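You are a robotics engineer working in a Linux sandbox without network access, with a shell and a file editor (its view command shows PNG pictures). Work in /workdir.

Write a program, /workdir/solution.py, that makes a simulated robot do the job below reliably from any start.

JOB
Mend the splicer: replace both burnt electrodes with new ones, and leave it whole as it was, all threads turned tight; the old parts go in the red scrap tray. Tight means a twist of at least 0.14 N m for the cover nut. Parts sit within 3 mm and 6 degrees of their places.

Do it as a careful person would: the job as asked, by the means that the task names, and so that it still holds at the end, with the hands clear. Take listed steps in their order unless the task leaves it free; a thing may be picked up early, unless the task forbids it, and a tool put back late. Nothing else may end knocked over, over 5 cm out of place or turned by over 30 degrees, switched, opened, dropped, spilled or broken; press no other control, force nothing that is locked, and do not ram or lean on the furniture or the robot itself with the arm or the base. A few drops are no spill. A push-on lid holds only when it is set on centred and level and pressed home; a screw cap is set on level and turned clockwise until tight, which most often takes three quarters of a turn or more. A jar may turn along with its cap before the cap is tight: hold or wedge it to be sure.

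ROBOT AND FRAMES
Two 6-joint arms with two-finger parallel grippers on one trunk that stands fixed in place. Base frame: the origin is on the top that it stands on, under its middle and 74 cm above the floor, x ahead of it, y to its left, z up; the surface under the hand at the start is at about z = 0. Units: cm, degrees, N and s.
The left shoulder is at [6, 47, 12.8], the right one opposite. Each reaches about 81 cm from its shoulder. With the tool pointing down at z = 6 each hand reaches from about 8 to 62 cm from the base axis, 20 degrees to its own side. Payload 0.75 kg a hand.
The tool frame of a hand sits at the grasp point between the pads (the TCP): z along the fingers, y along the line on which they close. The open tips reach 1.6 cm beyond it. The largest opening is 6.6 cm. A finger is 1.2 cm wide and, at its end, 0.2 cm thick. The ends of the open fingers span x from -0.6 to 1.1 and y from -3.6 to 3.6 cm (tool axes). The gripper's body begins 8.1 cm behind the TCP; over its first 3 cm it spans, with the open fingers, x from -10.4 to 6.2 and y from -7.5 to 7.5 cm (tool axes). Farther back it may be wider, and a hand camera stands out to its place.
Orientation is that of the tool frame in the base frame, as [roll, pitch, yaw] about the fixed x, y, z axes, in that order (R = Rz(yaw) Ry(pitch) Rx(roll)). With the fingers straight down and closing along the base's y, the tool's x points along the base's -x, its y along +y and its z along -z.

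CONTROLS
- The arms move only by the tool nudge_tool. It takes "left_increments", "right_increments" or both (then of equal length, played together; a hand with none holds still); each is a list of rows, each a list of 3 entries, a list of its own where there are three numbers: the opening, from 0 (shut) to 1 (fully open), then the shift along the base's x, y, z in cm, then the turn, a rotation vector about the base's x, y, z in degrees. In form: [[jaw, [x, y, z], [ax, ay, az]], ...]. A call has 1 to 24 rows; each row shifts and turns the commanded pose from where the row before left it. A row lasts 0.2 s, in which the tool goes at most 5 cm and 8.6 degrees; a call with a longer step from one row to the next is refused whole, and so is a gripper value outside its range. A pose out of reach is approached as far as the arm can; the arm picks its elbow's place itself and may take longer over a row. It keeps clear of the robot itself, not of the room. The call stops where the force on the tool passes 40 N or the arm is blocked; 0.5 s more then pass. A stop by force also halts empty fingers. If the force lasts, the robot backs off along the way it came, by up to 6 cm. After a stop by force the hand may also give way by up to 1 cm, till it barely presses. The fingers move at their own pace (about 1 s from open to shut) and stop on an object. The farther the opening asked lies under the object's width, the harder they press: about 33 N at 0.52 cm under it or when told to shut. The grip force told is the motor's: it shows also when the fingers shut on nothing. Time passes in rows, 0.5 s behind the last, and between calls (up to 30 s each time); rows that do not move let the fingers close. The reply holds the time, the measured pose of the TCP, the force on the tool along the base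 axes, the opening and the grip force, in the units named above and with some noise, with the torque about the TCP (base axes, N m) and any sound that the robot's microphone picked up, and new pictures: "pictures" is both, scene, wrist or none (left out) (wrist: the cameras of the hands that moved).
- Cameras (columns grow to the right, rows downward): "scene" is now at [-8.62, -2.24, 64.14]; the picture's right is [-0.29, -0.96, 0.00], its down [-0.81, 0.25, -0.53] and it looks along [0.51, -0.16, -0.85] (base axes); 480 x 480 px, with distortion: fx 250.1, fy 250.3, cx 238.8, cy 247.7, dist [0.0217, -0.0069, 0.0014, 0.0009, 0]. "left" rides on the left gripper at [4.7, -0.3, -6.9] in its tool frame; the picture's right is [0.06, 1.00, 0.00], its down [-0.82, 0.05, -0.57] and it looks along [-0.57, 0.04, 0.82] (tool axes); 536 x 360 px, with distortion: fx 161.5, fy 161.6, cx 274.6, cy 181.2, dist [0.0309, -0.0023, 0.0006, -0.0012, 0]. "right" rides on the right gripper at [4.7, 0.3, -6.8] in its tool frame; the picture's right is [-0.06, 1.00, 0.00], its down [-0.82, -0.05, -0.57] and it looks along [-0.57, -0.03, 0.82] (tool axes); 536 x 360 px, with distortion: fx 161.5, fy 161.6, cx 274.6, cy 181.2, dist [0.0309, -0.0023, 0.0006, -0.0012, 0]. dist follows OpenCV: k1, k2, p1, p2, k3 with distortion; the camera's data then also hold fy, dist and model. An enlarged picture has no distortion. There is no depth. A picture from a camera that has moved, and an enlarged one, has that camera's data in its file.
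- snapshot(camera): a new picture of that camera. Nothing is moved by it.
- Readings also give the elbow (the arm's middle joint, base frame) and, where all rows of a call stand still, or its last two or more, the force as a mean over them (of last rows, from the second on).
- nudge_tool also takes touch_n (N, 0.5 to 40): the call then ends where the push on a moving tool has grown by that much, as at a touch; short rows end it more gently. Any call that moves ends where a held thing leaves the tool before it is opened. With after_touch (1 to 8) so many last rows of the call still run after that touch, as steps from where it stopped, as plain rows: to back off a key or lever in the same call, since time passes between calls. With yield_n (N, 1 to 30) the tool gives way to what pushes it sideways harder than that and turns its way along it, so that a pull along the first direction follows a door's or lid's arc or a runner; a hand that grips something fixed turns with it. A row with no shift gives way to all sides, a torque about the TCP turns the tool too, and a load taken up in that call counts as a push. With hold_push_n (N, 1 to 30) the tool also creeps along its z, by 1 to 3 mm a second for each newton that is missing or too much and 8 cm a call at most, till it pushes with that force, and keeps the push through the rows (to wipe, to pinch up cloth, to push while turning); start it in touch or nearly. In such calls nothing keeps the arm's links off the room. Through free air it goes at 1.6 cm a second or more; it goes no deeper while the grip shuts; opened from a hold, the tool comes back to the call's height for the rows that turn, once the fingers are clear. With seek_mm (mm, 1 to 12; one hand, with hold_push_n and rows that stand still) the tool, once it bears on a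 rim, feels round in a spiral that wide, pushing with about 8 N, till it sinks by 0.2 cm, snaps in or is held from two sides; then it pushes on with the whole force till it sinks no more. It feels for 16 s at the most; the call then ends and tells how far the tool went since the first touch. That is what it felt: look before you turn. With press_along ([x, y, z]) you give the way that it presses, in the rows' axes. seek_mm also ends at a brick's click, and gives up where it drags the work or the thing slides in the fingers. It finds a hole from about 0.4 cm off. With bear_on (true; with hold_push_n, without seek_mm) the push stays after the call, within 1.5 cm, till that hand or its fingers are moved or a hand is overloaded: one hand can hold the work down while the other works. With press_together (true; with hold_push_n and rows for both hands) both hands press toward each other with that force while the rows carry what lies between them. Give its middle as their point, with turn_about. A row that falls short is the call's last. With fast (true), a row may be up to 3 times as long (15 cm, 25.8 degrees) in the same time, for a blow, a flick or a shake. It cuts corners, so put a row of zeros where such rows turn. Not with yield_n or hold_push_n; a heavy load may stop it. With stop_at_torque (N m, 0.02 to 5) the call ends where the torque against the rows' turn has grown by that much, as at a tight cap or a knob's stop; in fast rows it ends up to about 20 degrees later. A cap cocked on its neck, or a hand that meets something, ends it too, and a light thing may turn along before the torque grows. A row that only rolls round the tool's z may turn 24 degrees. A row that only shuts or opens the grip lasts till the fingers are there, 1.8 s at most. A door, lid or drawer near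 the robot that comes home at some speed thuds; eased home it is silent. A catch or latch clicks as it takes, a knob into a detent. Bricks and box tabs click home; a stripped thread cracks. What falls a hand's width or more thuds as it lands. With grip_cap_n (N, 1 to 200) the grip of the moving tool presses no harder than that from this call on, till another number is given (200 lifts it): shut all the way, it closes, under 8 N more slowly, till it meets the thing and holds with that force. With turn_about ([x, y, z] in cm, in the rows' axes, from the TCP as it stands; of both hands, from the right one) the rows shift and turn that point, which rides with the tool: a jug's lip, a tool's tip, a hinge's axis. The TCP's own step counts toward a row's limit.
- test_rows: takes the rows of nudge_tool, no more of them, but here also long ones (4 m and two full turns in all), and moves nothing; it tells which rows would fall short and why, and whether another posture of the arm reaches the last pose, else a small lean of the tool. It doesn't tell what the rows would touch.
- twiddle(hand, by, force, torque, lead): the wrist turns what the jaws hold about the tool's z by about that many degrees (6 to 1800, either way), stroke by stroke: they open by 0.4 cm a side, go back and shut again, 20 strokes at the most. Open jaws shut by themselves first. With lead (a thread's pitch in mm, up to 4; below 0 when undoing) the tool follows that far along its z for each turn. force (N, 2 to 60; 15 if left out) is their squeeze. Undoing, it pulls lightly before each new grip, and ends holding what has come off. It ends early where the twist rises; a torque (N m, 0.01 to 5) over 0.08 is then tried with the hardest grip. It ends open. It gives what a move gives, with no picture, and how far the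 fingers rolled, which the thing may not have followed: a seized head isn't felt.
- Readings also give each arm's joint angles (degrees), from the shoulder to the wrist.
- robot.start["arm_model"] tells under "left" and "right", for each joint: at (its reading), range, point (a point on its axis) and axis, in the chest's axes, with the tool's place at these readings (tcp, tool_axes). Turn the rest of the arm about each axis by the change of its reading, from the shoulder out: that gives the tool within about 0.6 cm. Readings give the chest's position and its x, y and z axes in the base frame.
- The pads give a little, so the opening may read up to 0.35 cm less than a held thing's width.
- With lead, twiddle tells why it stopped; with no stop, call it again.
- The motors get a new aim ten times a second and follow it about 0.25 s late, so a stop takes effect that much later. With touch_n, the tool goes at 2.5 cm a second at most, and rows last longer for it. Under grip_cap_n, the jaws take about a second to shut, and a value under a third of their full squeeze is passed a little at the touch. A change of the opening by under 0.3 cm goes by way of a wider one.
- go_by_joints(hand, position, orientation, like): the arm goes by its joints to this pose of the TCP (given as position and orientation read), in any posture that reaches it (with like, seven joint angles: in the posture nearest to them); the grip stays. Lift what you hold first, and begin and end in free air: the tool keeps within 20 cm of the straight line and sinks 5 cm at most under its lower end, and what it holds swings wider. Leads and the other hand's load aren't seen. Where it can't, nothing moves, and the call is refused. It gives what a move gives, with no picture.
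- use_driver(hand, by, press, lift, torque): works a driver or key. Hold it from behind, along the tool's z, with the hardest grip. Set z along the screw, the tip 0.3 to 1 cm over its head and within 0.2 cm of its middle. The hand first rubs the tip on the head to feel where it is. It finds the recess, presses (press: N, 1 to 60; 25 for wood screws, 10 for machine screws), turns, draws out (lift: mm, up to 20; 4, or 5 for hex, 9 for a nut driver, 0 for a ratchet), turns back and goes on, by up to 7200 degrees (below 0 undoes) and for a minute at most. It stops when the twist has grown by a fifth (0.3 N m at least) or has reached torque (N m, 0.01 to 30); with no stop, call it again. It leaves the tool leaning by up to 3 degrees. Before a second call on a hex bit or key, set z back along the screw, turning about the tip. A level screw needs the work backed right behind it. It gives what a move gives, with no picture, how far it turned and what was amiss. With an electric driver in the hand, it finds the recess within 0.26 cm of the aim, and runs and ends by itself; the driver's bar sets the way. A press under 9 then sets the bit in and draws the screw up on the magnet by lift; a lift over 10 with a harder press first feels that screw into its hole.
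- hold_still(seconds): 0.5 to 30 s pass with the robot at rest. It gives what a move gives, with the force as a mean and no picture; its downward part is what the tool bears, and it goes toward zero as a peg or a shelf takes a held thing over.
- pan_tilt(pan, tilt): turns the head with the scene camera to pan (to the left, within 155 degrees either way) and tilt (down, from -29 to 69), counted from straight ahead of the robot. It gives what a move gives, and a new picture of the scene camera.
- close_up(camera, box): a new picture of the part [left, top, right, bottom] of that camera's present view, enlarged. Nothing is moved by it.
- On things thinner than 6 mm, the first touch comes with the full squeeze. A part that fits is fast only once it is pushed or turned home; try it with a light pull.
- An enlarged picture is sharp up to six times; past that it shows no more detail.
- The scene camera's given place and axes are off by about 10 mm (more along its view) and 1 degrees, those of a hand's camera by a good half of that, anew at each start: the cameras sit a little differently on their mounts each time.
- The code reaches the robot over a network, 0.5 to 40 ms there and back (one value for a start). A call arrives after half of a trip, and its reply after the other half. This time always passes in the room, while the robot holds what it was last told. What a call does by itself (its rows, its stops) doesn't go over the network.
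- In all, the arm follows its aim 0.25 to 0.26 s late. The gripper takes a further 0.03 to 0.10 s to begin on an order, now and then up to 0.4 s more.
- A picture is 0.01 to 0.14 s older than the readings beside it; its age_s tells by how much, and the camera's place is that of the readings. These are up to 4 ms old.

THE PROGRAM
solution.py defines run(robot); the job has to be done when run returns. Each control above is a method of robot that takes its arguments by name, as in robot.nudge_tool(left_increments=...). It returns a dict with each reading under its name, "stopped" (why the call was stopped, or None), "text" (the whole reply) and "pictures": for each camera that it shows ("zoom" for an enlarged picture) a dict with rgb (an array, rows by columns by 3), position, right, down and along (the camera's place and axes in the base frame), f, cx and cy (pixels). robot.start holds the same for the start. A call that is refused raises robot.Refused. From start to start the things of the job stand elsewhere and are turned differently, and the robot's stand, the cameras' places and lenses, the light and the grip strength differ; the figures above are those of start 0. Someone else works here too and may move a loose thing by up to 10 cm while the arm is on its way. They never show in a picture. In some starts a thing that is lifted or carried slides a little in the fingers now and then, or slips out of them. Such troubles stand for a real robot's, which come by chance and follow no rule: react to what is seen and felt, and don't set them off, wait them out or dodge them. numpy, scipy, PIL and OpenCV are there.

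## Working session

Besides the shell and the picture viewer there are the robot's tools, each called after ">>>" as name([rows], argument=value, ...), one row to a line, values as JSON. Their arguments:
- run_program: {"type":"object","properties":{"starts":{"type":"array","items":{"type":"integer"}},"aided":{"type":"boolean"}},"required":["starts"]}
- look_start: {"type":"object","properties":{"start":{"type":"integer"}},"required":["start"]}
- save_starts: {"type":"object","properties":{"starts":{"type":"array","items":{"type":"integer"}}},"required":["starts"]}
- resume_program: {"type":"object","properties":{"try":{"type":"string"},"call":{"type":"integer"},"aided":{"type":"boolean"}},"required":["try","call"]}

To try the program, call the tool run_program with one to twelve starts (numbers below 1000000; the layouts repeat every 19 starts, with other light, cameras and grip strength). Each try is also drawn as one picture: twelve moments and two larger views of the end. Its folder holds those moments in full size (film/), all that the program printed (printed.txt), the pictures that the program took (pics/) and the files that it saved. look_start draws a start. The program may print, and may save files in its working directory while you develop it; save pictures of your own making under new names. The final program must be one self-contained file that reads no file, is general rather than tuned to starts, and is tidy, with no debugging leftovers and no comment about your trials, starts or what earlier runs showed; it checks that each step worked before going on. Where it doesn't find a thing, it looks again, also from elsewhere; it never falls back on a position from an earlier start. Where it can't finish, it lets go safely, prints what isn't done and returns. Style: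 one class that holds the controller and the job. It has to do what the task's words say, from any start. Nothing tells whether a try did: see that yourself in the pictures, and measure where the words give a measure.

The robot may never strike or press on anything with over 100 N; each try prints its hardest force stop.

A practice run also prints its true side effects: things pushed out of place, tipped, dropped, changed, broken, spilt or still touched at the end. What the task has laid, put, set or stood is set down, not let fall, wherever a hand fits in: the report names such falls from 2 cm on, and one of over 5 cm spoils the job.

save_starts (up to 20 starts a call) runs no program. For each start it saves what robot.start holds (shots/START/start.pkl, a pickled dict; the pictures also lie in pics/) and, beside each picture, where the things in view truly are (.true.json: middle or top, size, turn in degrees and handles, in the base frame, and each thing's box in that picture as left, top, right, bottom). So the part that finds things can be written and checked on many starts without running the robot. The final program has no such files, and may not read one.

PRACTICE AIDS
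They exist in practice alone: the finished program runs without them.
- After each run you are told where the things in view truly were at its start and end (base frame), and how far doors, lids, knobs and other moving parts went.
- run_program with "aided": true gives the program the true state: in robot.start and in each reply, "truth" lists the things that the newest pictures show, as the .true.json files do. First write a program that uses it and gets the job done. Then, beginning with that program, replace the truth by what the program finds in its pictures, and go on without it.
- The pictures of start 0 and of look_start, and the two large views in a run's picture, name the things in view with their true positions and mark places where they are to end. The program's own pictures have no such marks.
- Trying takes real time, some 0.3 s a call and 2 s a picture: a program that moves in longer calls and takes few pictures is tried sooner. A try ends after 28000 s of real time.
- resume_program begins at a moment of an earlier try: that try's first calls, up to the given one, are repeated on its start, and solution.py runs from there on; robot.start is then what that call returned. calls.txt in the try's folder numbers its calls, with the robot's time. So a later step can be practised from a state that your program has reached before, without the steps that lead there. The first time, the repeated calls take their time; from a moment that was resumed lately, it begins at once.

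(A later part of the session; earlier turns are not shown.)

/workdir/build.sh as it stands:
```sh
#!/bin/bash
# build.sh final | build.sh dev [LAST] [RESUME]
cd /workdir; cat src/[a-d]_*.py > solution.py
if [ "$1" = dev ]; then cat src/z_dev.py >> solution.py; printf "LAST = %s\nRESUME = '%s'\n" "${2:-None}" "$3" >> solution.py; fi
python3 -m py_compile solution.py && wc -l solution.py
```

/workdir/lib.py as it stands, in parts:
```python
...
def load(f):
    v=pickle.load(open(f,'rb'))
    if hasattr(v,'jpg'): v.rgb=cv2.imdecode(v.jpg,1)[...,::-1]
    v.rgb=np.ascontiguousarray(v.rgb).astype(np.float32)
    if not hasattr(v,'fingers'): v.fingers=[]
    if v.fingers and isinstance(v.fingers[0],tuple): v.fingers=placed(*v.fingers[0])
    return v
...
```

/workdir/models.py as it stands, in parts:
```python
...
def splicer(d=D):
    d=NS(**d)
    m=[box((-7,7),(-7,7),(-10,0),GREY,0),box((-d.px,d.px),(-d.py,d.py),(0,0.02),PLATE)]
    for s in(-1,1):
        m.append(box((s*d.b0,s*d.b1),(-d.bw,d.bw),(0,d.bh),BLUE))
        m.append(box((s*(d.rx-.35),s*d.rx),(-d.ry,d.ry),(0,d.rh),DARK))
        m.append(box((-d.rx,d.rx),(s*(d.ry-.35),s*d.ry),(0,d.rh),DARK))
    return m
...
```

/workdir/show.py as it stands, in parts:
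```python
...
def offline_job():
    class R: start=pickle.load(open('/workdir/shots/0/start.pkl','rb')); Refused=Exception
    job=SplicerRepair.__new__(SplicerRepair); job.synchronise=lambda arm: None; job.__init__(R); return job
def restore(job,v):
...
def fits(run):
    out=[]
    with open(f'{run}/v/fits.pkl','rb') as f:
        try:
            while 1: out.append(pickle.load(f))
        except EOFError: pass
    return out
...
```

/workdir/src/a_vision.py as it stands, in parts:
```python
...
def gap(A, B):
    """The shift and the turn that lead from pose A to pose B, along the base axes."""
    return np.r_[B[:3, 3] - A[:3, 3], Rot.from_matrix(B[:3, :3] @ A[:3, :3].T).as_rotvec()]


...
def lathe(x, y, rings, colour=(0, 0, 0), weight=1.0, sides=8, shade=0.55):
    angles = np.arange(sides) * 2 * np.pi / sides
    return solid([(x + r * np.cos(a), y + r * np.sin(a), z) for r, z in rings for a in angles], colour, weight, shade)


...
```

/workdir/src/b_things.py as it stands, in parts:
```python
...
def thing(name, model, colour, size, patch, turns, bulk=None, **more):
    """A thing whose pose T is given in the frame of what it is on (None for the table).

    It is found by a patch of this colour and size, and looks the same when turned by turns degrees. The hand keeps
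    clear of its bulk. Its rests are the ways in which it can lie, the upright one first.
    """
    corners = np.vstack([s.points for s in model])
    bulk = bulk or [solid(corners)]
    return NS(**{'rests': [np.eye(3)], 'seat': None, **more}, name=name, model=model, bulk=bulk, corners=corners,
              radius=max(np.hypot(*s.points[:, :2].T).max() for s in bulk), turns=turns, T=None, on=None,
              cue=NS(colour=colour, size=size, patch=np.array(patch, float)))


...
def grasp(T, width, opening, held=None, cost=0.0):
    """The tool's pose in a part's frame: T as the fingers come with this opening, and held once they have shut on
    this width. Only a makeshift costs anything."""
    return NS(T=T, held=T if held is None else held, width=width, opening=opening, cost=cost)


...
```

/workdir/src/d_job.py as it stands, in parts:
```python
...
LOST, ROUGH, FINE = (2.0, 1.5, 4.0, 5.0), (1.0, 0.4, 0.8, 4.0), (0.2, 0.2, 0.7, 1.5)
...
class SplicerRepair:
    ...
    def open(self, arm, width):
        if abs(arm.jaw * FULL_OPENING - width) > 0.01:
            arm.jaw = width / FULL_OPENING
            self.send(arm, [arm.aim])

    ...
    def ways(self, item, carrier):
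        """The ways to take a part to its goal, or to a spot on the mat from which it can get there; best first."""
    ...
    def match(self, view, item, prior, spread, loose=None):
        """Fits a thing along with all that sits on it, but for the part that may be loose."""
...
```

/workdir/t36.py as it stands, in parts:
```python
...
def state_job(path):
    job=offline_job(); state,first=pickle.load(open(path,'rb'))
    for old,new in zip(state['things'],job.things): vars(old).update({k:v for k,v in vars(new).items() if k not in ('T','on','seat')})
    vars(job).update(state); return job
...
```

```bash
cd /workdir && cat src/z_dev.py; cat show.py; cat t36.py; cat lg.sh; cat lib.py
```

```text
# ================================================================ DEV ONLY
import pickle as _pk, time as _tm, traceback as _tb, os as _os
np.set_printoptions(precision=2, suppress=True, linewidth=220)
_LOG = None
_S = NS(calls=0, views=0, t=0.0, t0=_tm.time(), depth=0, job=None, truth=None, reply=None)
def _six(T): return np.r_[T[:3, 3], Rot.from_matrix(T[:3, :3]).as_rotvec(degrees=True)]
def log(*a):
    global _LOG
    if _LOG is None: _LOG = open('log.txt', 'w')
    print('%4d %4.0f %4.0f %s' % (_S.calls, _S.t, _tm.time() - _S.t0, ' ' * _S.depth), *a, file=_LOG, flush=True)
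class _Robot:
    def __init__(s, r): s.r = r; s.start = r.start; s.Refused = r.Refused
    def __getattr__(s, n):
        def call(**k):
            try: reply = getattr(s.r, n)(**k)
            except s.r.Refused as e: _S.calls += 1; log('REFUSED', n, e); raise
            _S.calls += 1; _S.t = reply.get('t', _S.t)
            if 'left_position' in reply: _S.reply = reply
            if reply.get('stopped'): log('STOP', reply['stopped'][:150])
            for key in reply:
                if 'heard' in key and reply[key]: log('SOUND', key, reply[key])
            if n == 'test_rows' and 'short' in reply['text']: log('test_rows', reply['text'][:150])
            if reply.get('truth'): _S.truth = reply['truth']
            return reply
        return call
def _short(x):
    if isinstance(x, NS):
        if hasattr(x, 'name'): return x.name
        if hasattr(x, 'grasp'): return 'way(%s cost %.1f grasp %s to %s %s)' % (x.arm.name, x.cost, _six(x.grasp.T @ pose(TIPS, DOWN)).round(1), _short(x.carrier), _six(x.place).round())
        if hasattr(x, 'held'): return 'g%.1f' % x.width
        if hasattr(x, 'rgb'): return 'v%d' % getattr(x, 'n', -1)
        if hasattr(x, 'quality'): return 'q %.2f d %.1f %s' % (x.quality, x.doubt, _six(x.T))
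    if isinstance(x, np.ndarray): return str(_six(x @ pose(TIPS, DOWN)) if x.shape == (4, 4) else x if x.size < 8 else x.shape)
    if isinstance(x, (float, np.floating)): return '%.2f' % x
    if isinstance(x, list): return '[%d]' % len(x)
    if callable(x): return ''
    return str(x)
def _wrap(name, enter):
    f = getattr(SplicerRepair, name)
    def g(self, *a, **k):
        text = name + ' ' + ' '.join(_short(x) for x in a); c = _S.calls
        if enter: log('>', text); _S.depth += 1
        try: r = f(self, *a, **k)
        except Setback as e:
            _S.setbacks = getattr(_S, 'setbacks', 0) + (not getattr(e, 'told', 0))
            if _S.setbacks > MAXSET: log('SETBACK in', text, ':', e); raise SystemError('too many setbacks')
            if not getattr(e, 'told', 0): log('SETBACK in', text, ':', e); print('SB', _S.calls, str(e)[:70]); e.told = 1
            raise
        finally: _S.depth -= enter
        extra = ''
        if name in ('track', 'find') and a[1].T is not None: extra = 'on %s %s' % (_short(a[1].on), _six(a[1].T))
        if name in ('settle', 'lower'): extra = 'calls %d err %s' % (_S.calls - c, apply(a[1], TIPS) - apply(a[0].T, TIPS))
        if name in ('shut', 'roll'): extra = 'w %.2f tw %.2f q5 %.1f lag %.2f z %.2f' % (a[0].width, a[0].twist, np.degrees(a[0].q[5]), np.degrees(a[0].aim - a[0].q)[5], a[0].T[2, 3])
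        if name in ('level', 'calibrate_lean'): extra = 'lean %s' % np.degrees(a[0].lean)
        if name == 'check_hold': extra = 'held %s' % _six(inv(a[2].T) @ pose(TIPS, DOWN))
        if name == 'calibrate_eye': extra = str(a[0].eye[:3, 3])
        if name == 'follow':
            if len(a[1]) == 1 and a[0].jaw == 0 and VERBOSE: log('   follow1 z %.2f' % a[0].T[2, 3])
            return r
        if not enter or r is not None or extra: log('<' if enter else '-', name if enter else text, '=', _short(r), extra)
        return r
    setattr(SplicerRepair, name, g)
VERBOSE = False; MAXSET = 8
for _n in 'move pick put seat press_home set_down find search survey recover unscrew tighten calibrate_lean orient sight_deck'.split(): _wrap(_n, 1)
for _n in 'plan travel settle lower shut check_hold comes_off roll track level calibrate_eye follow'.split(): _wrap(_n, 0)
_send = SplicerRepair.send
def _send2(self, arm, aims, **k):
    before = arm.aim.copy(), arm.q.copy()
    try: return _send(self, arm, aims, **k)
    finally:
        with open('sends.pkl', 'ab') as f: _pk.dump((_S.calls, arm.name, before[0], before[1], np.array(aims), arm.q.copy(), arm.jaw, arm.width, _S.reply[arm.name + '_ft_force'], _S.reply[arm.name + '_torque'], _S.reply[arm.name + '_joint angles']), f)
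SplicerRepair.send = _send2
_look, _match = SplicerRepair.look, SplicerRepair.match
def _look2(self, arm, *a, **k):
    _S.truth = None; v = _look(self, arm, *a, **k); _S.views += 1; v.n = _S.views
    d = dict(vars(v)); d['jpg'] = cv2.imencode('.jpg', d.pop('rgb').astype(np.uint8)[..., ::-1], [1, 95])[1]
    d['truth'] = _S.truth; d['state'] = {t.name: (t.on and t.on.name, t.T, where(t)) for t in self.known()}
    d['arm'] = arm and (arm.name, arm.T, arm.width)
    _os.makedirs('v', exist_ok=True); _pk.dump(NS(**d), open('v/%03d.pkl' % v.n, 'wb')); return v
def _match2(self, view, item, prior, spread, loose=None):
    r = _match(self, view, item, prior, spread, loose)
    if spread[3] not in (12, 6): log('  match', _short(view), item.name, spread, _short(r), 'shift', gap(prior, r.T)[:3])
    if r.quality > .45 or spread[3] not in (12, 6):
      with open('v/fits.pkl', 'ab') as f: _pk.dump((view.n, item.name, prior, spread, loose and loose.name, r.T, r.quality), f)
    return r
SplicerRepair.look, SplicerRepair.match = _look2, _match2
def run(robot):
    r = _Robot(robot)
    if RESUME:
        job = SplicerRepair.__new__(SplicerRepair); state, first = _pk.load(open(RESUME, 'rb'))
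        _S.reply = state['reply']; _S.calls = int(RESUME[:-4].split('_')[-1])
        fresh = SplicerRepair.__new__(SplicerRepair); fresh.synchronise = lambda arm: None
        fresh.__init__(NS(start=_pk.load(open('/workdir/shots/0/start.pkl', 'rb'))))
        for old, new in zip(state['things'], fresh.things): vars(old).update({k: v for k, v in vars(new).items() if k not in ('T', 'on', 'seat')})
        vars(job).update({k: v for k, v in vars(fresh).items() if k != 'synchronise'})
        vars(job).update(state); job.robot = r; job.absorb(robot.start if 'left_position' in robot.start else state['reply'])
    else: job = SplicerRepair(r); first = 0
    steps = job.steps()[:LAST]
    def step(k, name, f):
        def g():
            log('=====', k, name)
            if k: _pk.dump(({**{a: b for a, b in vars(job).items() if a not in ('robot', 'steps')}, 'reply': {a: b for a, b in _S.reply.items() if a != 'pictures'}}, k), open('state%02d_%d.pkl' % (k, _S.calls), 'wb'))
            f()
        return name, g
    job.steps = lambda: [step(k, *s) for k, s in enumerate(steps)][first:]
    try: job.run()
    except Exception: log(_tb.format_exc()); print(_tb.format_exc()[-600:])
    log('END', {t.name: (t.on and t.on.name, _six(where(t)).round(1).tolist()) for t in job.known()})
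import sys
from lib import *
def offline_job():
    class R: start=pickle.load(open('/workdir/shots/0/start.pkl','rb')); Refused=Exception
    job=SplicerRepair.__new__(SplicerRepair); job.synchronise=lambda arm: None; job.__init__(R); return job
def restore(job,v):
    names={t.name:t for t in job.things}
    for t in job.things:
        if t.name in v.state:
            on,T,W=v.state[t.name]
            if on in ('left','right'):
                arm=[a for a in job.arms if a.name==on][0]; arm.T=W@inv(T); t.on=arm
            else: t.on=on and names[on]
            t.T=T
        elif t.on is None: t.T=None
    return names
def fits(run):
    out=[]
    with open(f'{run}/v/fits.pkl','rb') as f:
        try:
            while 1: out.append(pickle.load(f))
        except EOFError: pass
    return out
def fresh(stem='m'):
    k=len(glob.glob('/workdir/pics/*'))
    return f'/workdir/pics/{stem}{k}.png'
if __name__=='__main__':
    job=offline_job(); ims=[]; cols=2; w=None
    for spec in sys.argv[1:]:
        if spec.startswith('c='): cols=int(spec[2:]); continue
        if spec.startswith('w='): w=int(spec[2:]); continue
        if spec.startswith('0') and '_' in spec: run='/workdir/runs/'+spec; F=fits(run); continue
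        raw=spec.endswith('r'); n=int(spec.rstrip('r'))
        v=load(f'{run}/v/{n:03d}.pkl'); names=restore(job,v); im=v.rgb.astype(np.uint8)
        mine=[f for f in F if f[0]==n]; best={}
        for f in mine:
            if f[1] not in best or f[6]>=best[f[1]][6]: best[f[1]]=f
        for _,name,prior,spread,loose,T,q in ([] if raw else best.values()):
            r=job.match(v,names[name],prior,spread,loose and names[loose]); im=draw(v,r,1,im)
            print(n,name,spread,'was %.2f now %.2f'%(q,r.quality),six(r.T),len(r.good) if hasattr(r,'good') else 0)
            if r.quality>.5 and names[name].T is not None: names[name].T=inv(where(names[name].on))@r.T
        cv2.putText(im,str(n),(5,20),0,.6,(255,255,0),2); ims.append(im)
    out=fresh(); sheet(ims,min(cols,len(ims)),out,w); print(out)
from show import *
import sys
def state_job(path):
    job=offline_job(); state,first=pickle.load(open(path,'rb'))
    for old,new in zip(state['things'],job.things): vars(old).update({k:v for k,v in vars(new).items() if k not in ('T','on','seat')})
    vars(job).update(state); return job
if __name__=='__main__':
  for run,k,get in (('038_start49',9,lambda j:j.burnt[1]),('038_start50',5,lambda j:j.nuts[1])):
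    job=state_job(glob.glob(f'/workdir/runs/{run}/state{k:02d}_*')[0]); it=get(job)
    print(six(job.splicer.T),six(job.leaflet.T))
    for arm in job.arms:
        for g in it.grasps:
            T=where(it)@g; q=solve(arm,np.stack([T,backed(T,5)]))
            rooms=[clearance(arm,q,it.opening,NO_LOAD,s) for s in (job.mast,placed(job.leaflet.bulk,job.leaflet.T))]
            print(arm.name,np.degrees(q[0]).round(),np.degrees(q[1,[2,4]]).round(),'reach %.1f'%polar(arm,T[:3,3])[0],strain(arm,T),rooms)
#!/bin/bash
# lg.sh RUN [FROM [TO]] : compact log
awk -v a=${2:-0} -v b=${3:-99999} '$1+0>=a && $1+0<=b' /workdir/runs/$1/log.txt | grep -v -e "- track" -e "- level" -e " END" | sed -E 's/^ *([0-9]+) +([0-9]+) +[0-9]+ +/\1 /; s/ +/ /g; s/\[ /\[/g; s/ \]/\]/g; s/ = None//; s/way\([^)]*\) //; s/\([0-9., ]+\) q/q/; s/electrode/el/g' | cut -c1-${W:-150}
import glob,pickle,time,json
for _f in sorted(glob.glob('/workdir/src/[a-d]_*.py')): exec(compile(open(_f).read(),_f,'exec'))
np.set_printoptions(precision=2,suppress=True,linewidth=200)
def six(T): return np.r_[T[:3,3],Rot.from_matrix(T[:3,:3]).as_rotvec(degrees=True)]
def load(f):
    v=pickle.load(open(f,'rb'))
    if hasattr(v,'jpg'): v.rgb=cv2.imdecode(v.jpg,1)[...,::-1]
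    v.rgb=np.ascontiguousarray(v.rgb).astype(np.float32)
    if not hasattr(v,'fingers'): v.fingers=[]
    if v.fingers and isinstance(v.fingers[0],tuple): v.fingers=placed(*v.fingers[0])
    return v
def draw(v,res,k=1,im=None):
    if im is None: im=cv2.resize(v.rgb.astype(np.uint8),None,fx=k,fy=k,interpolation=cv2.INTER_CUBIC)
    if getattr(res,'edges',None) is not None:
        uv=pixels(v,apply(res.T@inv(res.turned),res.edges.P))
        for p,g in zip(uv,res.good): cv2.circle(im,tuple(int(a*8) for a in (p+.5)*k-.5),7,(0,255,255) if g else (255,0,0),-1,16,3)
    return im
def wire(v,model,T,k=1,im=None,col=(255,0,255)):
    if im is None: im=cv2.resize(v.rgb.astype(np.uint8),None,fx=k,fy=k,interpolation=cv2.INTER_CUBIC)
    for s in model:
        uv=np.clip((pixels(v,apply(T,s.points))+.5)*k-.5,-5000,5000)
        for i,j,_,_ in s.edges: cv2.line(im,tuple(int(a*8) for a in uv[i]),tuple(int(a*8) for a in uv[j]),col,1,16,3)
    return im
def sheet(ims,cols,out,w=None):
    if w: ims=[cv2.resize(i,(w,int(w*i.shape[0]/i.shape[1])),interpolation=cv2.INTER_AREA) for i in ims]
    H=max(i.shape[0] for i in ims);W=max(i.shape[1] for i in ims)
    ims=[np.pad(i,((0,H-i.shape[0]),(0,W-i.shape[1]),(0,0))) for i in ims]
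    while len(ims)%cols: ims.append(ims[0]*0)
    cv2.imwrite(out,np.vstack([np.hstack(ims[i:i+cols]) for i in range(0,len(ims),cols)])[...,::-1])
def truth(layout):
    T={}
    for f in glob.glob(f'/workdir/shots/{layout}/pics/*.true.json')+glob.glob(f'/workdir/runs/02[56]_start{layout+19}/*.pkl'):
        if f.endswith('pkl'): j=pickle.load(open(f,'rb')).truth or []
        else: j=json.load(open(f)); j=j if isinstance(j,list) else j.get('things',j)
        for t in j:
            if 'centre' in t: T[(t['name'],tuple(t['centre']))]=t
    out={}
    for (n,_),t in T.items(): out.setdefault(n,[]).append(t)
    return out
```

```bash
cd /workdir && python3 - <<'E'
import re
p='src/b_things.py'; s=open(p).read()
s=s.replace("""    return NS(**{'rests': [np.eye(3)], 'seat': None, **more}, name=name, model=model, bulk=bulk, corners=corners,
              radius=max(np.hypot(*s.points[:, :2].T).max() for s in bulk), turns=turns, T=None, on=None,
              cue=NS(colour=colour, size=size, patch=np.array(patch, float)))""",
"""    return NS(name=name, model=model, bulk=bulk, corners=corners, turns=turns, T=None, on=None,
              radius=max(np.hypot(*s.points[:, :2].T).max() for s in bulk),
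              cue=NS(colour=colour, size=size, patch=np.array(patch, float)),
              **{'rests': [np.eye(3)], 'seat': None, **more})""")
open(p,'w').write(s)
E
cat > t37.py <<'E'
from t36 import *
def desc(w): return '%s cost %.1f gcost %.1f to %s place %s'%(w.arm.name,w.cost,w.grasp.cost,w.carrier and w.carrier.name,six(w.place).round(1))
for run,k,get,car in (('038_start49',9,lambda j:j.burnt[1],lambda j:j.tray),('038_start50',5,lambda j:j.nuts[1],lambda j:None),('038_start39',1,lambda j:j.hood,lambda j:None),('038_start39',3,lambda j:j.bridge,lambda j:None),('038_start39',10,lambda j:j.new[0],lambda j:j.splicer),('038_start39',12,lambda j:j.covers[0],lambda j:j.splicer),('038_start39',14,lambda j:j.nuts[0],lambda j:j.splicer),('038_start39',16,lambda j:j.bridge,lambda j:j.splicer),('038_start39',17,lambda j:j.hood,lambda j:j.splicer)):
    job=state_job(glob.glob(f'/workdir/runs/{run}/state{k:02d}_*')[0]); it=get(job)
    t=time.time(); g=job.ways(it,car(job)); w=next(g,None); t1=time.time()-t
    rest=list(g)
    print(run,k,it.name,'first %.1fs all %.1fs'%(t1,time.time()-t),w and desc(w),len(rest))
    for w in rest[:2]: print('    ',desc(w))
E
python3 t37.py
```

```text
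038_start49 9 second burnt electrode first 0.1s all 0.6s right cost 7.4 gcost 0.0 to scrap tray place [-3.  -1.3  0.4  0.   0.  60. ] 3
     right cost 17.1 gcost 0.0 to None place [ 45. -52.   0.   0.   0.   0.]
     left cost 40.9 gcost 0.0 to None place [ 15.  11.   0.  -0.  -0. -90.]
038_start50 5 second cover nut first 0.4s all 0.4s right cost 13.7 gcost 0.0 to None place [ 30. -49.   0.   0.   0.  90.] 9
     right cost 13.7 gcost 0.0 to None place [ 30. -49.   0.   0.   0.   0.]
     right cost 14.0 gcost 0.0 to None place [ 30. -49.   0.   0.   0. 180.]
038_start39 1 wind hood first 0.1s all 0.2s right cost 2.8 gcost 0.0 to None place [ 33. -43.   0.   0.   0. 180.] 3
     right cost 3.9 gcost 0.0 to None place [ 33. -43.   0.   0.   0.   0.]
     right cost 4.8 gcost 0.0 to None place [ 33. -43.   0.   0.   0. 180.]
038_start39 3 mirror bridge first 0.1s all 0.2s right cost 3.7 gcost 0.0 to None place [ 48. -43.   0.   0.   0.   0.] 3
     right cost 3.8 gcost 0.0 to None place [ 48. -40.   0.   0.   0.   0.]
     right cost 5.7 gcost 0.0 to None place [ 48. -43.   0.   0.   0.   0.]
038_start39 10 first new electrode first 1.7s all 1.7s right cost 10.2 gcost 0.0 to splicer place [0.  2.7 0.  0.  0.  0. ] 30
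     right cost 18.0 gcost 5.8 to None place [ 51. -52.   0.   0.   0. 180.]
     right cost 18.0 gcost 5.8 to None place [ 51. -52.   0.   0.   0. 180.]
038_start39 12 first electrode cover first 0.0s all 1.3s right cost 0.4 gcost 0.0 to splicer place [0.  2.7 0.  0.  0.  0. ] 31
     right cost 1.6 gcost 0.0 to splicer place [0.  2.7 0.  0.  0.  0. ]
     right cost 9.7 gcost 0.0 to None place [ 42. -58.   0.  -0.  -0. -90.]
038_start39 14 first cover nut first 0.0s all 2.7s right cost 0.1 gcost 0.0 to splicer place [1.8 2.7 1.7 0.  0.  0. ] 33
     right cost 0.4 gcost 0.0 to splicer place [1.8 2.7 1.7 0.  0.  0. ]
     right cost 0.4 gcost 0.0 to splicer place [1.8 2.7 1.7 0.  0.  0. ]
038_start39 16 mirror bridge first 0.0s all 1.4s right cost 1.2 gcost 0.0 to splicer place [0.  0.  1.7 0.  0.  0. ] 31
     right cost 1.4 gcost 0.0 to splicer place [0.  0.  1.7 0.  0.  0. ]
     right cost 6.3 gcost 0.0 to None place [  0. -19.   0.   0.   0.   0.]
038_start39 17 wind hood first 0.0s all 1.7s right cost 0.3 gcost 0.0 to splicer place [0. 0. 0. 0. 0. 0.] 30
     right cost 7.2 gcost 0.0 to None place [ 33. -43.   0.   0.   0. 180.]
     right cost 10.3 gcost 3.1 to None place [ 33. -43.   0.   0.   0. 180.]
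```

```bash
cd /workdir && cat t35.py; ls runs | tail -20; ls runs/038_start46 | head -40
```

```text
from show import *
job=offline_job()
data=[]
for run in sorted(glob.glob('/workdir/runs/038_*')):
    for n,name,prior,spread,loose,T,q in fits(run):
        if 'nut' in name and tuple(spread)==(0.25,0.2,1.5,3.0): data.append((run,n,name,prior))
print(len(data))
for r in (1.03,1.06,1.09):
    zs=[];qs=[]
    for run,n,name,prior in data[::2]:
        v=load(f'{run}/v/{n:03d}.pkl'); names=restore(job,v); it=names[name]
        it.model=[lathe(0,0,[(r,1.78),(r,1.8)],(200,200,200),sides=16),lathe(0,0,[(r,.8),(r,1.78)],(60,60,60),0,16),lathe(0,0,[(.75,0),(.75,.8)],(60,60,60),0)]
        S=job.match(v,job.splicer,job.splicer.T,FINE,it); job.splicer.T=S.T
        P=S.T@it.seat; res=job.match(v,it,P,(.3,.6,1,1)); d=(inv(P)@res.T)[:3,3]
        zs.append(d[2]); qs.append(res.quality)
    print(r,np.percentile(zs,[5,25,50,75,95]),np.percentile(qs,[5,25,50,75]))
033_start25
033_start38
034_start25
035_start25
036_start19
037_start19
038_start39
038_start40
038_start41
038_start42
038_start43
038_start44
038_start45
038_start46
038_start47
038_start48
038_start49
038_start50
039_start48
040_start48
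calls.txt
film
film.png
log.txt
pics
printed.txt
sends.pkl
solution.py
state01_44.pkl
state02_70.pkl
state03_73.pkl
state04_143.pkl
state05_229.pkl
state06_322.pkl
state07_351.pkl
state08_378.pkl
state09_411.pkl
state10_444.pkl
state11_506.pkl
state12_572.pkl
state13_611.pkl
state14_652.pkl
state15_750.pkl
v
```

```bash
cd /workdir && cat > t38.py <<'E'
from show import *
import lib
job=offline_job()
data=[]
for run in sorted(glob.glob('/workdir/runs/038_*')):
    F=fits(run)
    for n,name,prior,spread,loose,T,q in F:
        if 'nut' in name and tuple(spread)!=(0.25,0.2,1.5,3.0) and q>.45 and spread[3]!=12: data.append((run,n,name,prior,spread))
        if 'nut' in name and tuple(spread)==(0.25,0.2,1.5,3.0): data.append((run,n,name,prior,'seat'))
print(len(data))
def model(side): return [lathe(0, 0, rings, (level,) * 3, weight, 16, 0.3) for rings, level, weight in (([(1.06, 1.78), (1.06, 1.8)], 200, 1.0), ([(1.06, 0.8), (1.06, 1.78)], 199, side),([(0.75, 0), (0.75, 0.8)], 230, side))]
for side in (0,0.3,0.6):
    out={}
    for run,n,name,prior,spread in data[::2]:
        v=load(f'{run}/v/{n:03d}.pkl'); names=restore(job,v); it=names[name]; it.model=model(side)
        if spread=='seat':
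            S=job.match(v,job.splicer,job.splicer.T,FINE,it); job.splicer.T=S.T
            P=S.T@it.seat; res=job.match(v,it,P,(.3,.6,1,1)); kind='seat'
        else:
            kind='hand' if it.on in job.arms else 'mat'; P=prior; res=job.match(v,it,P,(.3,.6,1,1) if kind=='hand' else spread)
        out.setdefault(kind,[]).append((gap(P,res.T)[2] if kind!='mat' else res.T[2,3],res.quality,res.support))
    for k,x in out.items():
        x=np.array(x); print(side,k,len(x),'dz',np.percentile(x[:,0],[5,25,50,75,95]),'q',np.percentile(x[:,1],[0,5,25,50,75]),'sup',np.median(x[:,2]))
E
python3 t38.py
```

```text
133Traceback (most recent call last):
  File "/workdir/t38.py", line 17, in <module>
    S=job.match(v,job.splicer,job.splicer.T,FINE,it); job.splicer.T=S.T
  File "/workdir/src/d_job.py", line 321, in match
    return fit(view, model, prior, others + view.fingers, spread, item.cue.patch, backdrop)
  File "/workdir/src/a_vision.py", line 303, in fit
    edges = outline(view, model, start, others, backdrop)
  File "/workdir/src/a_vision.py", line 211, in outline
    depth, index, colours, shaded = (x.reshape(4, len(P), *x.shape[1:]) for x in cast(
                                                                                 ~~~~^
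        [(model, T)] + others, rays(view, probes).reshape(-1, 3), backdrop))
        ^^^^^^^^^^^^^^^^^^^^^^^^^^^^^^^^^^^^^^^^^^^^^^^^^^^^^^^^^^^^^^^^^^^
  File "/workdir/src/a_vision.py", line 182, in cast
    light[hit] = s.shade + (1 - s.shade) * s.planes[entering[:, hit].argmax(0), 2].clip(0)
                 ^^^^^^^
AttributeError: 'types.SimpleNamespace' object has no attribute 'shade'
```

```bash
cd /workdir && python3 - <<'E'
p='lib.py'; s=open(p).read()
s=s.replace("""    return v
def draw""","""    for s in v.fingers: vars(s).setdefault('shade',0.55)
    return v
def draw""")
open(p,'w').write(s)
E
python3 t38.py
```

```text
133
0 seat 32 dz [-0.59 -0.03  0.01  0.08  0.27] q [0.22 0.26 0.93 0.96 0.98] sup 50.5
0 mat 28 dz [-0.63 -0.31  0.03  0.11  0.53] q [0.88 0.89 0.92 0.95 1.  ] sup 56.0
0 hand 7 dz [-0.05  0.02  0.06  0.1   0.14] q [0.73 0.76 0.86 0.89 0.89] sup 57.0
0.3 seat 32 dz [-0.67 -0.06 -0.01  0.06  0.24] q [0.17 0.21 0.87 0.93 0.95] sup 58.499999999999986
0.3 mat 28 dz [-0.86 -0.5  -0.03  0.1   0.37] q [0.74 0.81 0.86 0.91 0.94] sup 60.949999999999974
0.3 hand 7 dz [-0.21 -0.1   0.02  0.05  0.14] q [0.7  0.74 0.85 0.86 0.88] sup 67.89999999999996
0.6 seat 32 dz [-0.66 -0.07 -0.05  0.03  0.25] q [0.15 0.19 0.86 0.92 0.96] sup 66.49999999999997
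0.6 mat 28 dz [-0.66 -0.45 -0.1   0.1   0.37] q [0.79 0.8  0.84 0.86 0.9 ] sup 66.79999999999998
0.6 hand 7 dz [-0.19 -0.    0.02  0.07  0.14] q [0.7  0.74 0.83 0.84 0.87] sup 74.19999999999996
```

```bash
cd /workdir && cat > t39.py <<'E'
from show import *
job=offline_job()
for run in sorted(glob.glob('/workdir/runs/038_*')):
    F=fits(run); row=[]
    for n,name,prior,spread,loose,T,q in F:
        if 'nut' in name and tuple(spread)==(0.25,0.2,1.5,3.0):
            v=load(f'{run}/v/{n:03d}.pkl'); names=restore(job,v); it=names[name]
            S=job.match(v,job.splicer,job.splicer.T,FINE,it); job.splicer.T=S.T
            P=S.T@it.seat; res=job.match(v,it,P,(.25,.2,1.5,3))
            row.append('%d:%.2f/%.2f'%(n,res.quality,gap(P,res.T)[2]))
    print(run[-7:],*row)
E
python3 t39.py
```

```text
start39 41:0.99/-0.06 42:0.94/0.15 51:0.99/-0.05 52:0.94/0.20 108:0.93/0.07 119:0.95/0.04
start40 117:0.93/-0.02 118:0.99/0.20 127:0.96/0.29 128:0.98/0.20 186:0.94/-0.05 197:0.85/-0.13
start41 56:0.84/-0.04 57:0.95/0.04 66:0.96/-0.00 67:0.95/0.05 123:0.89/0.04 163:0.98/0.10
start42
start43 42:0.95/-0.41 43:0.71/0.05 52:0.91/-0.03 53:0.89/-0.05 142:0.81/0.02 153:0.90/-0.05
start44 30:0.99/0.02 31:0.96/0.15 40:0.94/0.01 41:0.98/0.18 122:0.89/0.03 132:0.94/-0.01
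start45 48:1.00/0.01 49:0.93/-0.01 58:1.00/-0.01 59:0.97/-0.01 175:0.93/0.00 186:0.88/-0.01
start46 58:0.87/0.09 59:0.94/0.11 68:0.83/0.00 69:0.92/0.09 128:0.95/0.06 145:0.10/-0.02 157:0.19/-0.15 169:0.12/-0.02 181:0.14/-0.03 193:0.12/-0.03 205:0.10/-0.03
start47 46:0.87/-0.12 47:0.90/0.06 56:0.95/-0.06 57:0.90/0.05
start48 39:0.97/-0.02 40:0.95/0.02 49:0.96/0.01 50:0.88/0.02 106:0.87/0.06 117:0.95/0.02
start49 41:1.00/-0.02 42:0.96/0.20 51:0.96/-0.02 52:0.94/0.19
start50 30:0.89/-0.02 31:0.78/-0.07
```

```bash
cd /workdir && ./build.sh dev
```

```text
1685 solution.py
```

>>> run_program(starts=[51,52,53], aided=true)

```text
start 51: the program ran to its end; ended at 1017 s after 744 calls; force stops 0; side effects: none; picture: runs/041_start51/film.png
truly, at the start (base frame, cm): splicer body middle [20.6, 5.6, 6.3], turned -81.0 degrees; new electrode middle [8.6, -8.2, 0.6], turned -4.0 degrees; new electrode middle [25.9, -25.8, 0.6], turned -52.0 degrees; wind hood middle [20.7, 5.6, 12.9], turned -81.0 degrees; red scrap tray top [18.9, -13.2, 0.4], turned -160.0 degrees; leaflet middle [48.6, -12.7, 13.3], turned -87.0 degrees; red scrap tray middle [18.9, -13.2, 1.3], turned -160.0 degrees; electrode holder middle [6.0, -23.5, 0.5], turned -90.0 degrees
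truly, at the end (base frame, cm): splicer body middle [20.6, 5.7, 6.3], turned -81.0 degrees; new electrode middle [8.6, -8.2, 0.6], turned -4.0 degrees; electrode cover middle [36.0, 41.0, 0.9], turned -179.0 degrees; new electrode middle [25.9, -25.8, 0.6], turned -52.0 degrees; electrode cover middle [41.9, 28.8, 0.9], turned -90.0 degrees; mirror bridge middle [3.5, 19.8, 0.5], turned -179.0 degrees; cover nut middle [33.1, 31.9, 0.9], turned 136.0 degrees; cover nut middle [32.9, 22.9, 0.9], turned 37.0 degrees; wind hood middle [20.8, 25.8, 2.9], turned -90.0 degrees; burnt electrode middle [18.8, 5.4, 10.6], turned -81.0 degrees; burnt electrode middle [22.5, 6.0, 10.6], turned 99.0 degrees; red scrap tray top [18.9, -13.2, 0.4], turned -160.0 degrees; red scrap tray middle [18.9, -13.2, 1.3], turned -160.0 degrees; leaflet middle [48.6, -12.7, 13.3], turned -87.0 degrees; electrode holder middle [6.0, -23.5, 0.5], turned -90.0 degrees
SB 375 there is no way to take the first burnt electrode to its place
SB 420 there is no way to take the first burnt electrode to its place
SB 466 there is no way to take the first burnt electrode to its place
SB 512 there is no way to take the first burnt electrode to its place
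SB 558 there is no way to take the first burnt electrode to its place
SB 604 there is no way to take the first burnt electrode to its place
SB 650 there is no way to take the first burnt electrode to its place
SB 697 there is no way to take the first burnt electrode to its place
 line 1565, in run
    steps[0][1]()
    ~~~~~~~~~~~^^
  File "solution.py", line 1678, in g
    f()
    ~^^
  File "solution.py", line 1618, in g
    try: r = f(self, *a, **k)
             ~^^^^^^^^^^^^^^^
  File "solution.py", line 1505, in move
    way = self.plan(item, None if trouble and item.on in self.arms else carrier)
  File "solution.py", line 1621, in g
    if _S.setbacks > MAXSET: log('SETBACK in', text, ':', e); raise SystemError('too many setbacks')
                                                              ^^^^^^^^^^^^^^^^^^^^^^^^^^^^^^^^^^^^^^
SystemError: too many setbacks

start 52: the program ran to its end; ended at 1399 s after 919 calls; force stops 0; side effects: none; picture: runs/041_start52/film.png
truly, at the start (base frame, cm): splicer body middle [17.5, -4.0, 6.3], turned -106.0 degrees; new electrode middle [11.1, -30.6, 0.6], turned -115.0 degrees; new electrode middle [2.6, -14.0, 0.6], turned 47.0 degrees; wind hood middle [17.6, -4.0, 12.9], turned -106.0 degrees; red scrap tray top [19.5, -27.0, 0.4], turned -90.0 degrees; red scrap tray middle [19.5, -27.0, 1.3], turned -90.0 degrees; leaflet middle [44.2, -3.7, 13.3], turned -108.0 degrees; electrode holder middle [6.0, -23.5, 0.5], turned -90.0 degrees
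truly, at the end (base frame, cm): splicer body middle [17.7, -4.4, 6.3], turned -109.0 degrees; wind hood middle [17.8, -4.4, 12.9], turned -109.0 degrees; burnt electrode middle [21.4, -24.7, 1.0], turned -151.0 degrees; burnt electrode middle [18.8, -27.9, 1.0], turned 58.0 degrees; red scrap tray top [19.5, -26.9, 0.4], turned -90.0 degrees; red scrap tray middle [19.5, -26.9, 1.3], turned -90.0 degrees
SB 609 the first cover nut does not go into its seat

start 53: the program ran to its end; ended at 1266 s after 811 calls; force stops 0; side effects: mend new is still touched; picture: runs/041_start53/film.png
truly, at the start (base frame, cm): splicer body middle [21.1, -2.4, 6.3], turned 144.0 degrees; new electrode middle [30.3, 33.8, 0.6], turned -155.0 degrees; new electrode middle [31.6, 24.7, 0.6], turned -6.0 degrees; wind hood middle [21.1, -2.4, 12.9], turned 144.0 degrees; red scrap tray top [10.5, 27.0, 0.4], turned 90.0 degrees; electrode holder middle [24.0, 23.5, 0.5], turned 90.0 degrees; red scrap tray middle [10.5, 27.0, 1.3], turned 90.0 degrees
truly, at the end (base frame, cm): splicer body middle [21.1, -2.4, 6.3], turned 144.0 degrees; new electrode middle [33.4, 46.1, 31.4], turned 178.0 degrees; electrode cover middle [-5.9, -22.0, 0.9], turned 180.0 degrees; new electrode middle [20.0, -4.0, 10.6], turned -37.0 degrees; electrode cover middle [30.2, -34.1, 0.9], turned -180.0 degrees; mirror bridge middle [31.0, -22.1, 0.5], turned 180.0 degrees; cover nut middle [5.4, 10.6, 0.9], turned -93.0 degrees; cover nut middle [21.2, -25.0, 0.9], turned -151.0 degrees; wind hood middle [9.1, -18.9, 2.9], turned 90.0 degrees; burnt electrode middle [10.9, 29.6, 1.0], turned 90.0 degrees; burnt electrode middle [9.6, 24.2, 1.0], turned 91.0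 degrees; red scrap tray top [10.5, 26.9, 0.4], turned 90.0 degrees; electrode holder middle [24.0, 23.5, 0.5], turned 90.0 degrees; red scrap tray middle [10.5, 26.9, 1.3], turned 90.0 degrees
SB 605 there is no way to take the second new electrode to its place
SB 637 there is no way to take the second new electrode to its place
SB 668 there is no way to take the second new electrode to its place
SB 688 there is no way to take the second new electrode to its place
SB 708 there is no way to take the second new electrode to its place
SB 728 there is no way to take the second new electrode to its place
SB 748 there is no way to take the second new electrode to its place
SB 779 there is no way to take the second new electrode to its place
 line 1565, in run
    steps[0][1]()
    ~~~~~~~~~~~^^
  File "solution.py", line 1678, in g
    f()
    ~^^
  File "solution.py", line 1618, in g
    try: r = f(self, *a, **k)
             ~^^^^^^^^^^^^^^^
  File "solution.py", line 1505, in move
    way = self.plan(item, None if trouble and item.on in self.arms else carrier)
  File "solution.py", line 1621, in g
    if _S.setbacks > MAXSET: log('SETBACK in', text, ':', e); raise SystemError('too many setbacks')
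                                                              ^^^^^^^^^^^^^^^^^^^^^^^^^^^^^^^^^^^^^^
SystemError: too many setbacks
```

```bash
cd /workdir; ./lg.sh 041_start51 345 378; echo; ./lg.sh 041_start53 545 640
```

```text
347 match v72 first el cover q 1.00 d 0.3 [42.01 28.85 -0.05 0.26 -0.44 -90.15] shift [0.03 -0.07 -0.03]
347 < put = True 
347 ===== 7 take off the second el cover
347 > move second el cover None
348 - plan second el cover None = 
348 > pick second el cover
350 - travel left [18.21 5.34 15.14 0. -0. 9.06] 
351 match v73 splicer q 0.96 d 0.2 [20.87 5.7 9.69 -0.37 -0.08 -80.88] shift [-0.01 -0.06 -0.05]
351 match v73 second el cover q 0.95 d 0.1 [18.24 5.31 9.65 -0.09 -0.09 99.13] shift [0.01 0. -0.05]
353 match v74 splicer q 0.90 d 0.2 [20.91 5.77 9.66 -0.09 0.22 -80.95] shift [0.02 0.04 -0.04]
353 match v74 second el cover q 0.98 d 0.2 [18.29 5.36 9.58 -0.56 -0.44 99.01] shift [0.02 0.01 -0.04]
354 - settle left [18.29 5.36 11.28 -0. -0. 9.01] calls 1 err [0.02 -0. 0.14]
358 - lower left [18.29 5.36 9.98 -0. -0. 9.01] 0.50 = -0.08 calls 4 err [0.03 0.01 0.08]
358 - settle left [18.29 5.36 9.98 -0. -0. 9.01] calls 0 err [0.03 0.01 0.08]
360 - shut left second el cover g5.3 w 5.22 tw 0.04 q5 -83.2 lag 0.00 z 11.51
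362 < pick = True 
362 > put second el cover
362 > set_down second el cover 
364 - travel left [36. 41.04 5.33 -0.21 0.04 -90.] 
365 match v75 second el cover q 0.96 d 0.2 [36.07 40.97 5.19 -0.58 -0.12 0.05] shift [-0.01 0. 0.05]
365 - check_hold left v75 second el cover = True held [-0. 0.02 0.28 0.23 0.56 -90.14]
371 - lower left [36. 41.02 -0.92 0.23 0.56 -90.14] = 1.24 calls 5 err [-0. -0.01 -1.24]
371 < set_down = True 
375 match v76 second el cover q 0.99 d 0.2 [36.12 41.01 -0.01 -0.12 -0.33 0.36] shift [0.12 0.01 -0.05]
375 < put = True 
375 ===== 8 scrap the first burnt el
375 > move first burnt el scrap tray
375 SETBACK in plan first burnt el scrap tray : there is no way to take the first burnt el to its place
375 > recover first burnt el
376 > survey [11]

546 < find = True on None [29.35 46.98 0.23 0.14 0.37 -0.11]
547 match v92 first new el q 1.00 d 0.1 [29.32 46.98 0.25 0.2 0.62 -0.09] shift [-0.03 -0. 0.01]
547 < put = True 
548 - plan first new el splicer = 
548 > pick first new el
550 - travel left [29.38 46.96 6.1 0.2 0.62 -0.09] 
551 match v93 first new el q 1.00 d 0.4 [29.28 46.85 0.13 0.13 0.3 1.29] shift [-0.04 -0.13 -0.12]
553 match v94 first new el q 1.00 d 0.4 [29.26 46.84 0.11 0.06 -0.14 1.09] shift [-0.02 -0.01 -0.02]
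554 - settle left [29.26 46.84 2.26 0. -0. 1.09] calls 1 err [-0.08 0.05 -0.02]
558 - lower left [29.26 46.84 0.96 0. -0. 1.09] 0.50 = 0.07 calls 4 err [-0.04 0.07 -0.07]
558 - settle left [29.26 46.84 0.96 0. -0. 1.09] calls 0 err [-0.04 0.07 -0.07]
560 - shut left first new el g1.6 w 1.52 tw 0.05 q5 -5.7 lag -0.00 z 2.64
561 < pick = True 
561 > put first new el
561 > seat first new el 
564 - travel left [19.89 -4.33 15.31 0.43 0.14 146.57] 
565 match v95 splicer q 0.94 d 0.1 [21.37 -2.19 9.86 0.09 -0.27 146.45] shift [-0.01 -0.03 -0.01]
565 match v95 first new el q 0.90 d 0.3 [19.85 -4.25 14.24 0.06 -0.21 146.99] shift [-0.02 0.07 -0.07]
565 - check_hold left v95 first new el = True held [-0.01 -0.02 1. 0.22 -0.12 -0.49]
567 match v96 first new el q 0.97 d 0.1 [19.87 -4.42 11. 0.34 -0.41 146.47] shift [0.01 0.01 0.01]
567 - check_hold left v96 first new el = True held [-0.01 -0.01 0.99 0.61 0.36 -0.56]
567 match v96 splicer q 0.90 d 0.4 [21.38 -2.17 9.89 -0.49 -0.26 146.3] shift [0. 0.05 0.03]
570 - settle left [19.89 -4.41 11.77 -0.71 0.65 145.74] [0.29 0. 2.59] 0.06 0.20 calls 3 err [0.03 -0.01 -0.19]
576 - lower left [19.89 -4.41 10.17 -0.71 0.65 145.74] 0.32 = 0.63 calls 6 err [0.02 0.02 -0.63]
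577 < seat = True 
580 match v97 splicer q 0.92 d 1.4 [21.39 -2.16 9.85 -0.14 0.77 146.32] shift [0.02 0.01 -0.04]
580 match v97 first new el q 0.92 d 0.1 [19.91 -4.42 9.89 0.53 -0.2 146.56] shift [0.01 -0.05 0.02]
581 < put = True 
581 ===== 11 fit the second new el
581 > move second new el splicer
582 - plan second new el splicer = 
582 > pick second new el
586 - travel left [29.39 35.01 5.85 -0.04 -0.14 27.27] 
587 match v98 second new el q 1.00 d 0.6 [30.11 34.85 0.13 0.01 -0.27 27.1] shift [0.7 -0.16 0.13]
589 match v99 second new el q 1.00 d 0.1 [30.1 34.8 0.11 0.11 -0.37 26.92] shift [-0.01 -0.05 -0.02]
593 - settle left [30.1 34.8 2.26 0. -0. 26.92] calls 4 err [0.04 0.05 -0.05]
597 - lower left [30.1 34.8 0.96 0. -0. 26.92] 0.50 = -0.02 calls 4 err [-0.02 -0.07 0.01]
597 - settle left [30.1 34.8 0.96 0. -0. 26.92] calls 0 err [-0.02 -0.07 0.01]
599 - shut left second new el g1.6 w 1.52 tw 0.02 q5 -56.1 lag -0.14 z 2.57
600 < pick = True 
600 > put second new el
600 > seat second new el 
601 - travel left [22.98 0.13 15.23 0.03 0.05 -33.69] 
602 match v100 splicer q 0.93 d 0.4 [21.57 -2.28 9.91 0.45 -0.39 146.26] shift [0.18 -0.16 0.04]
602 match v100 second new el q 0.87 d 0.5 [22.77 0. 14.14 0.59 0.63 -33.58] shift [0.06 0. -0.14]
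602 - check_hold left v100 second new el = False held [-0.27 -0.03 0.88 -1.49 -40.34 0.23]
602 < seat = False 
602 < put = False 
602 - plan second new el splicer = 
602 > put second new el
602 > set_down second new el 
604 - travel left [30.09 44.5 4.69 -32.71 -30.38 -85.7] 
605 match v101 second new el q 0.87 d 0.1 [30.2 44.47 3.87 0.39 -0.17 -89.66] shift [-0.04 -0.02 -0.01]
605 - check_hold left v101 second new el = False held [-0.28 -0.02 0.68 0.67 -88.75 -0.94]
605 < set_down = False 
605 < put = False 
605 SETBACK in plan second new el splicer : there is no way to take the second new el to its place
605 > recover second new el
606 > survey [9]
610 > find None splicer [21.6 -2.33 9.92] 14
612 < find = True on None [20.74 -2.07 9.8 -0.07 -0.46 144.6]
612 > find None scrap tray [11.18 27.14 0.22] 14
614 < find = True on None [10.17 27.47 -0.28 0.17 -0.47 -89.86]
614 > find None el holder [24.31 23.53 -0.11] 14
616 < find = True on None [23.86 24.14 -0.79 -0.05 0.34 -89.61]
616 > find None wind hood [9.12 -18.75 -0.29] 14
618 < find = True on None [8.9 -18.63 -0.54 0.24 0.19 -89.82]
618 > find None mirror bridge [29.97 -22.04 -0.08] 14
620 < find = True on None [29.87 -21.67 -0.29 0.02 0.3 -179.96]
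620 > find None first cover nut [21.31 -24.91 -0.65] 14
622 < find = True on None [20.82 -24.45 0.06 -0.35 -0.03 88.94]
622 > find None second cover nut [5.91 10.87 -0.13] 14
633 < find = True on None [4.98 10.86 -0.08 -0.07 0.16 88.94]
633 > find None first el cover [30.11 -34. -0.06] 14
635 < find = True on None [30.08 -33.68 -0.31 -0.43 -0.47 -179.8]
635 > find None second el cover [-6.08 -22.04 -0.16] 14
637 < find = True on None [-6.1 -21.8 -0.36 -0.28 0.03 0.22]
637 SETBACK in plan second new el None : there is no way to take the second new el to its place
637 > recover second new el
637 > survey [9]
639 > find None splicer [20.74 -2.07 9.8] 14
```

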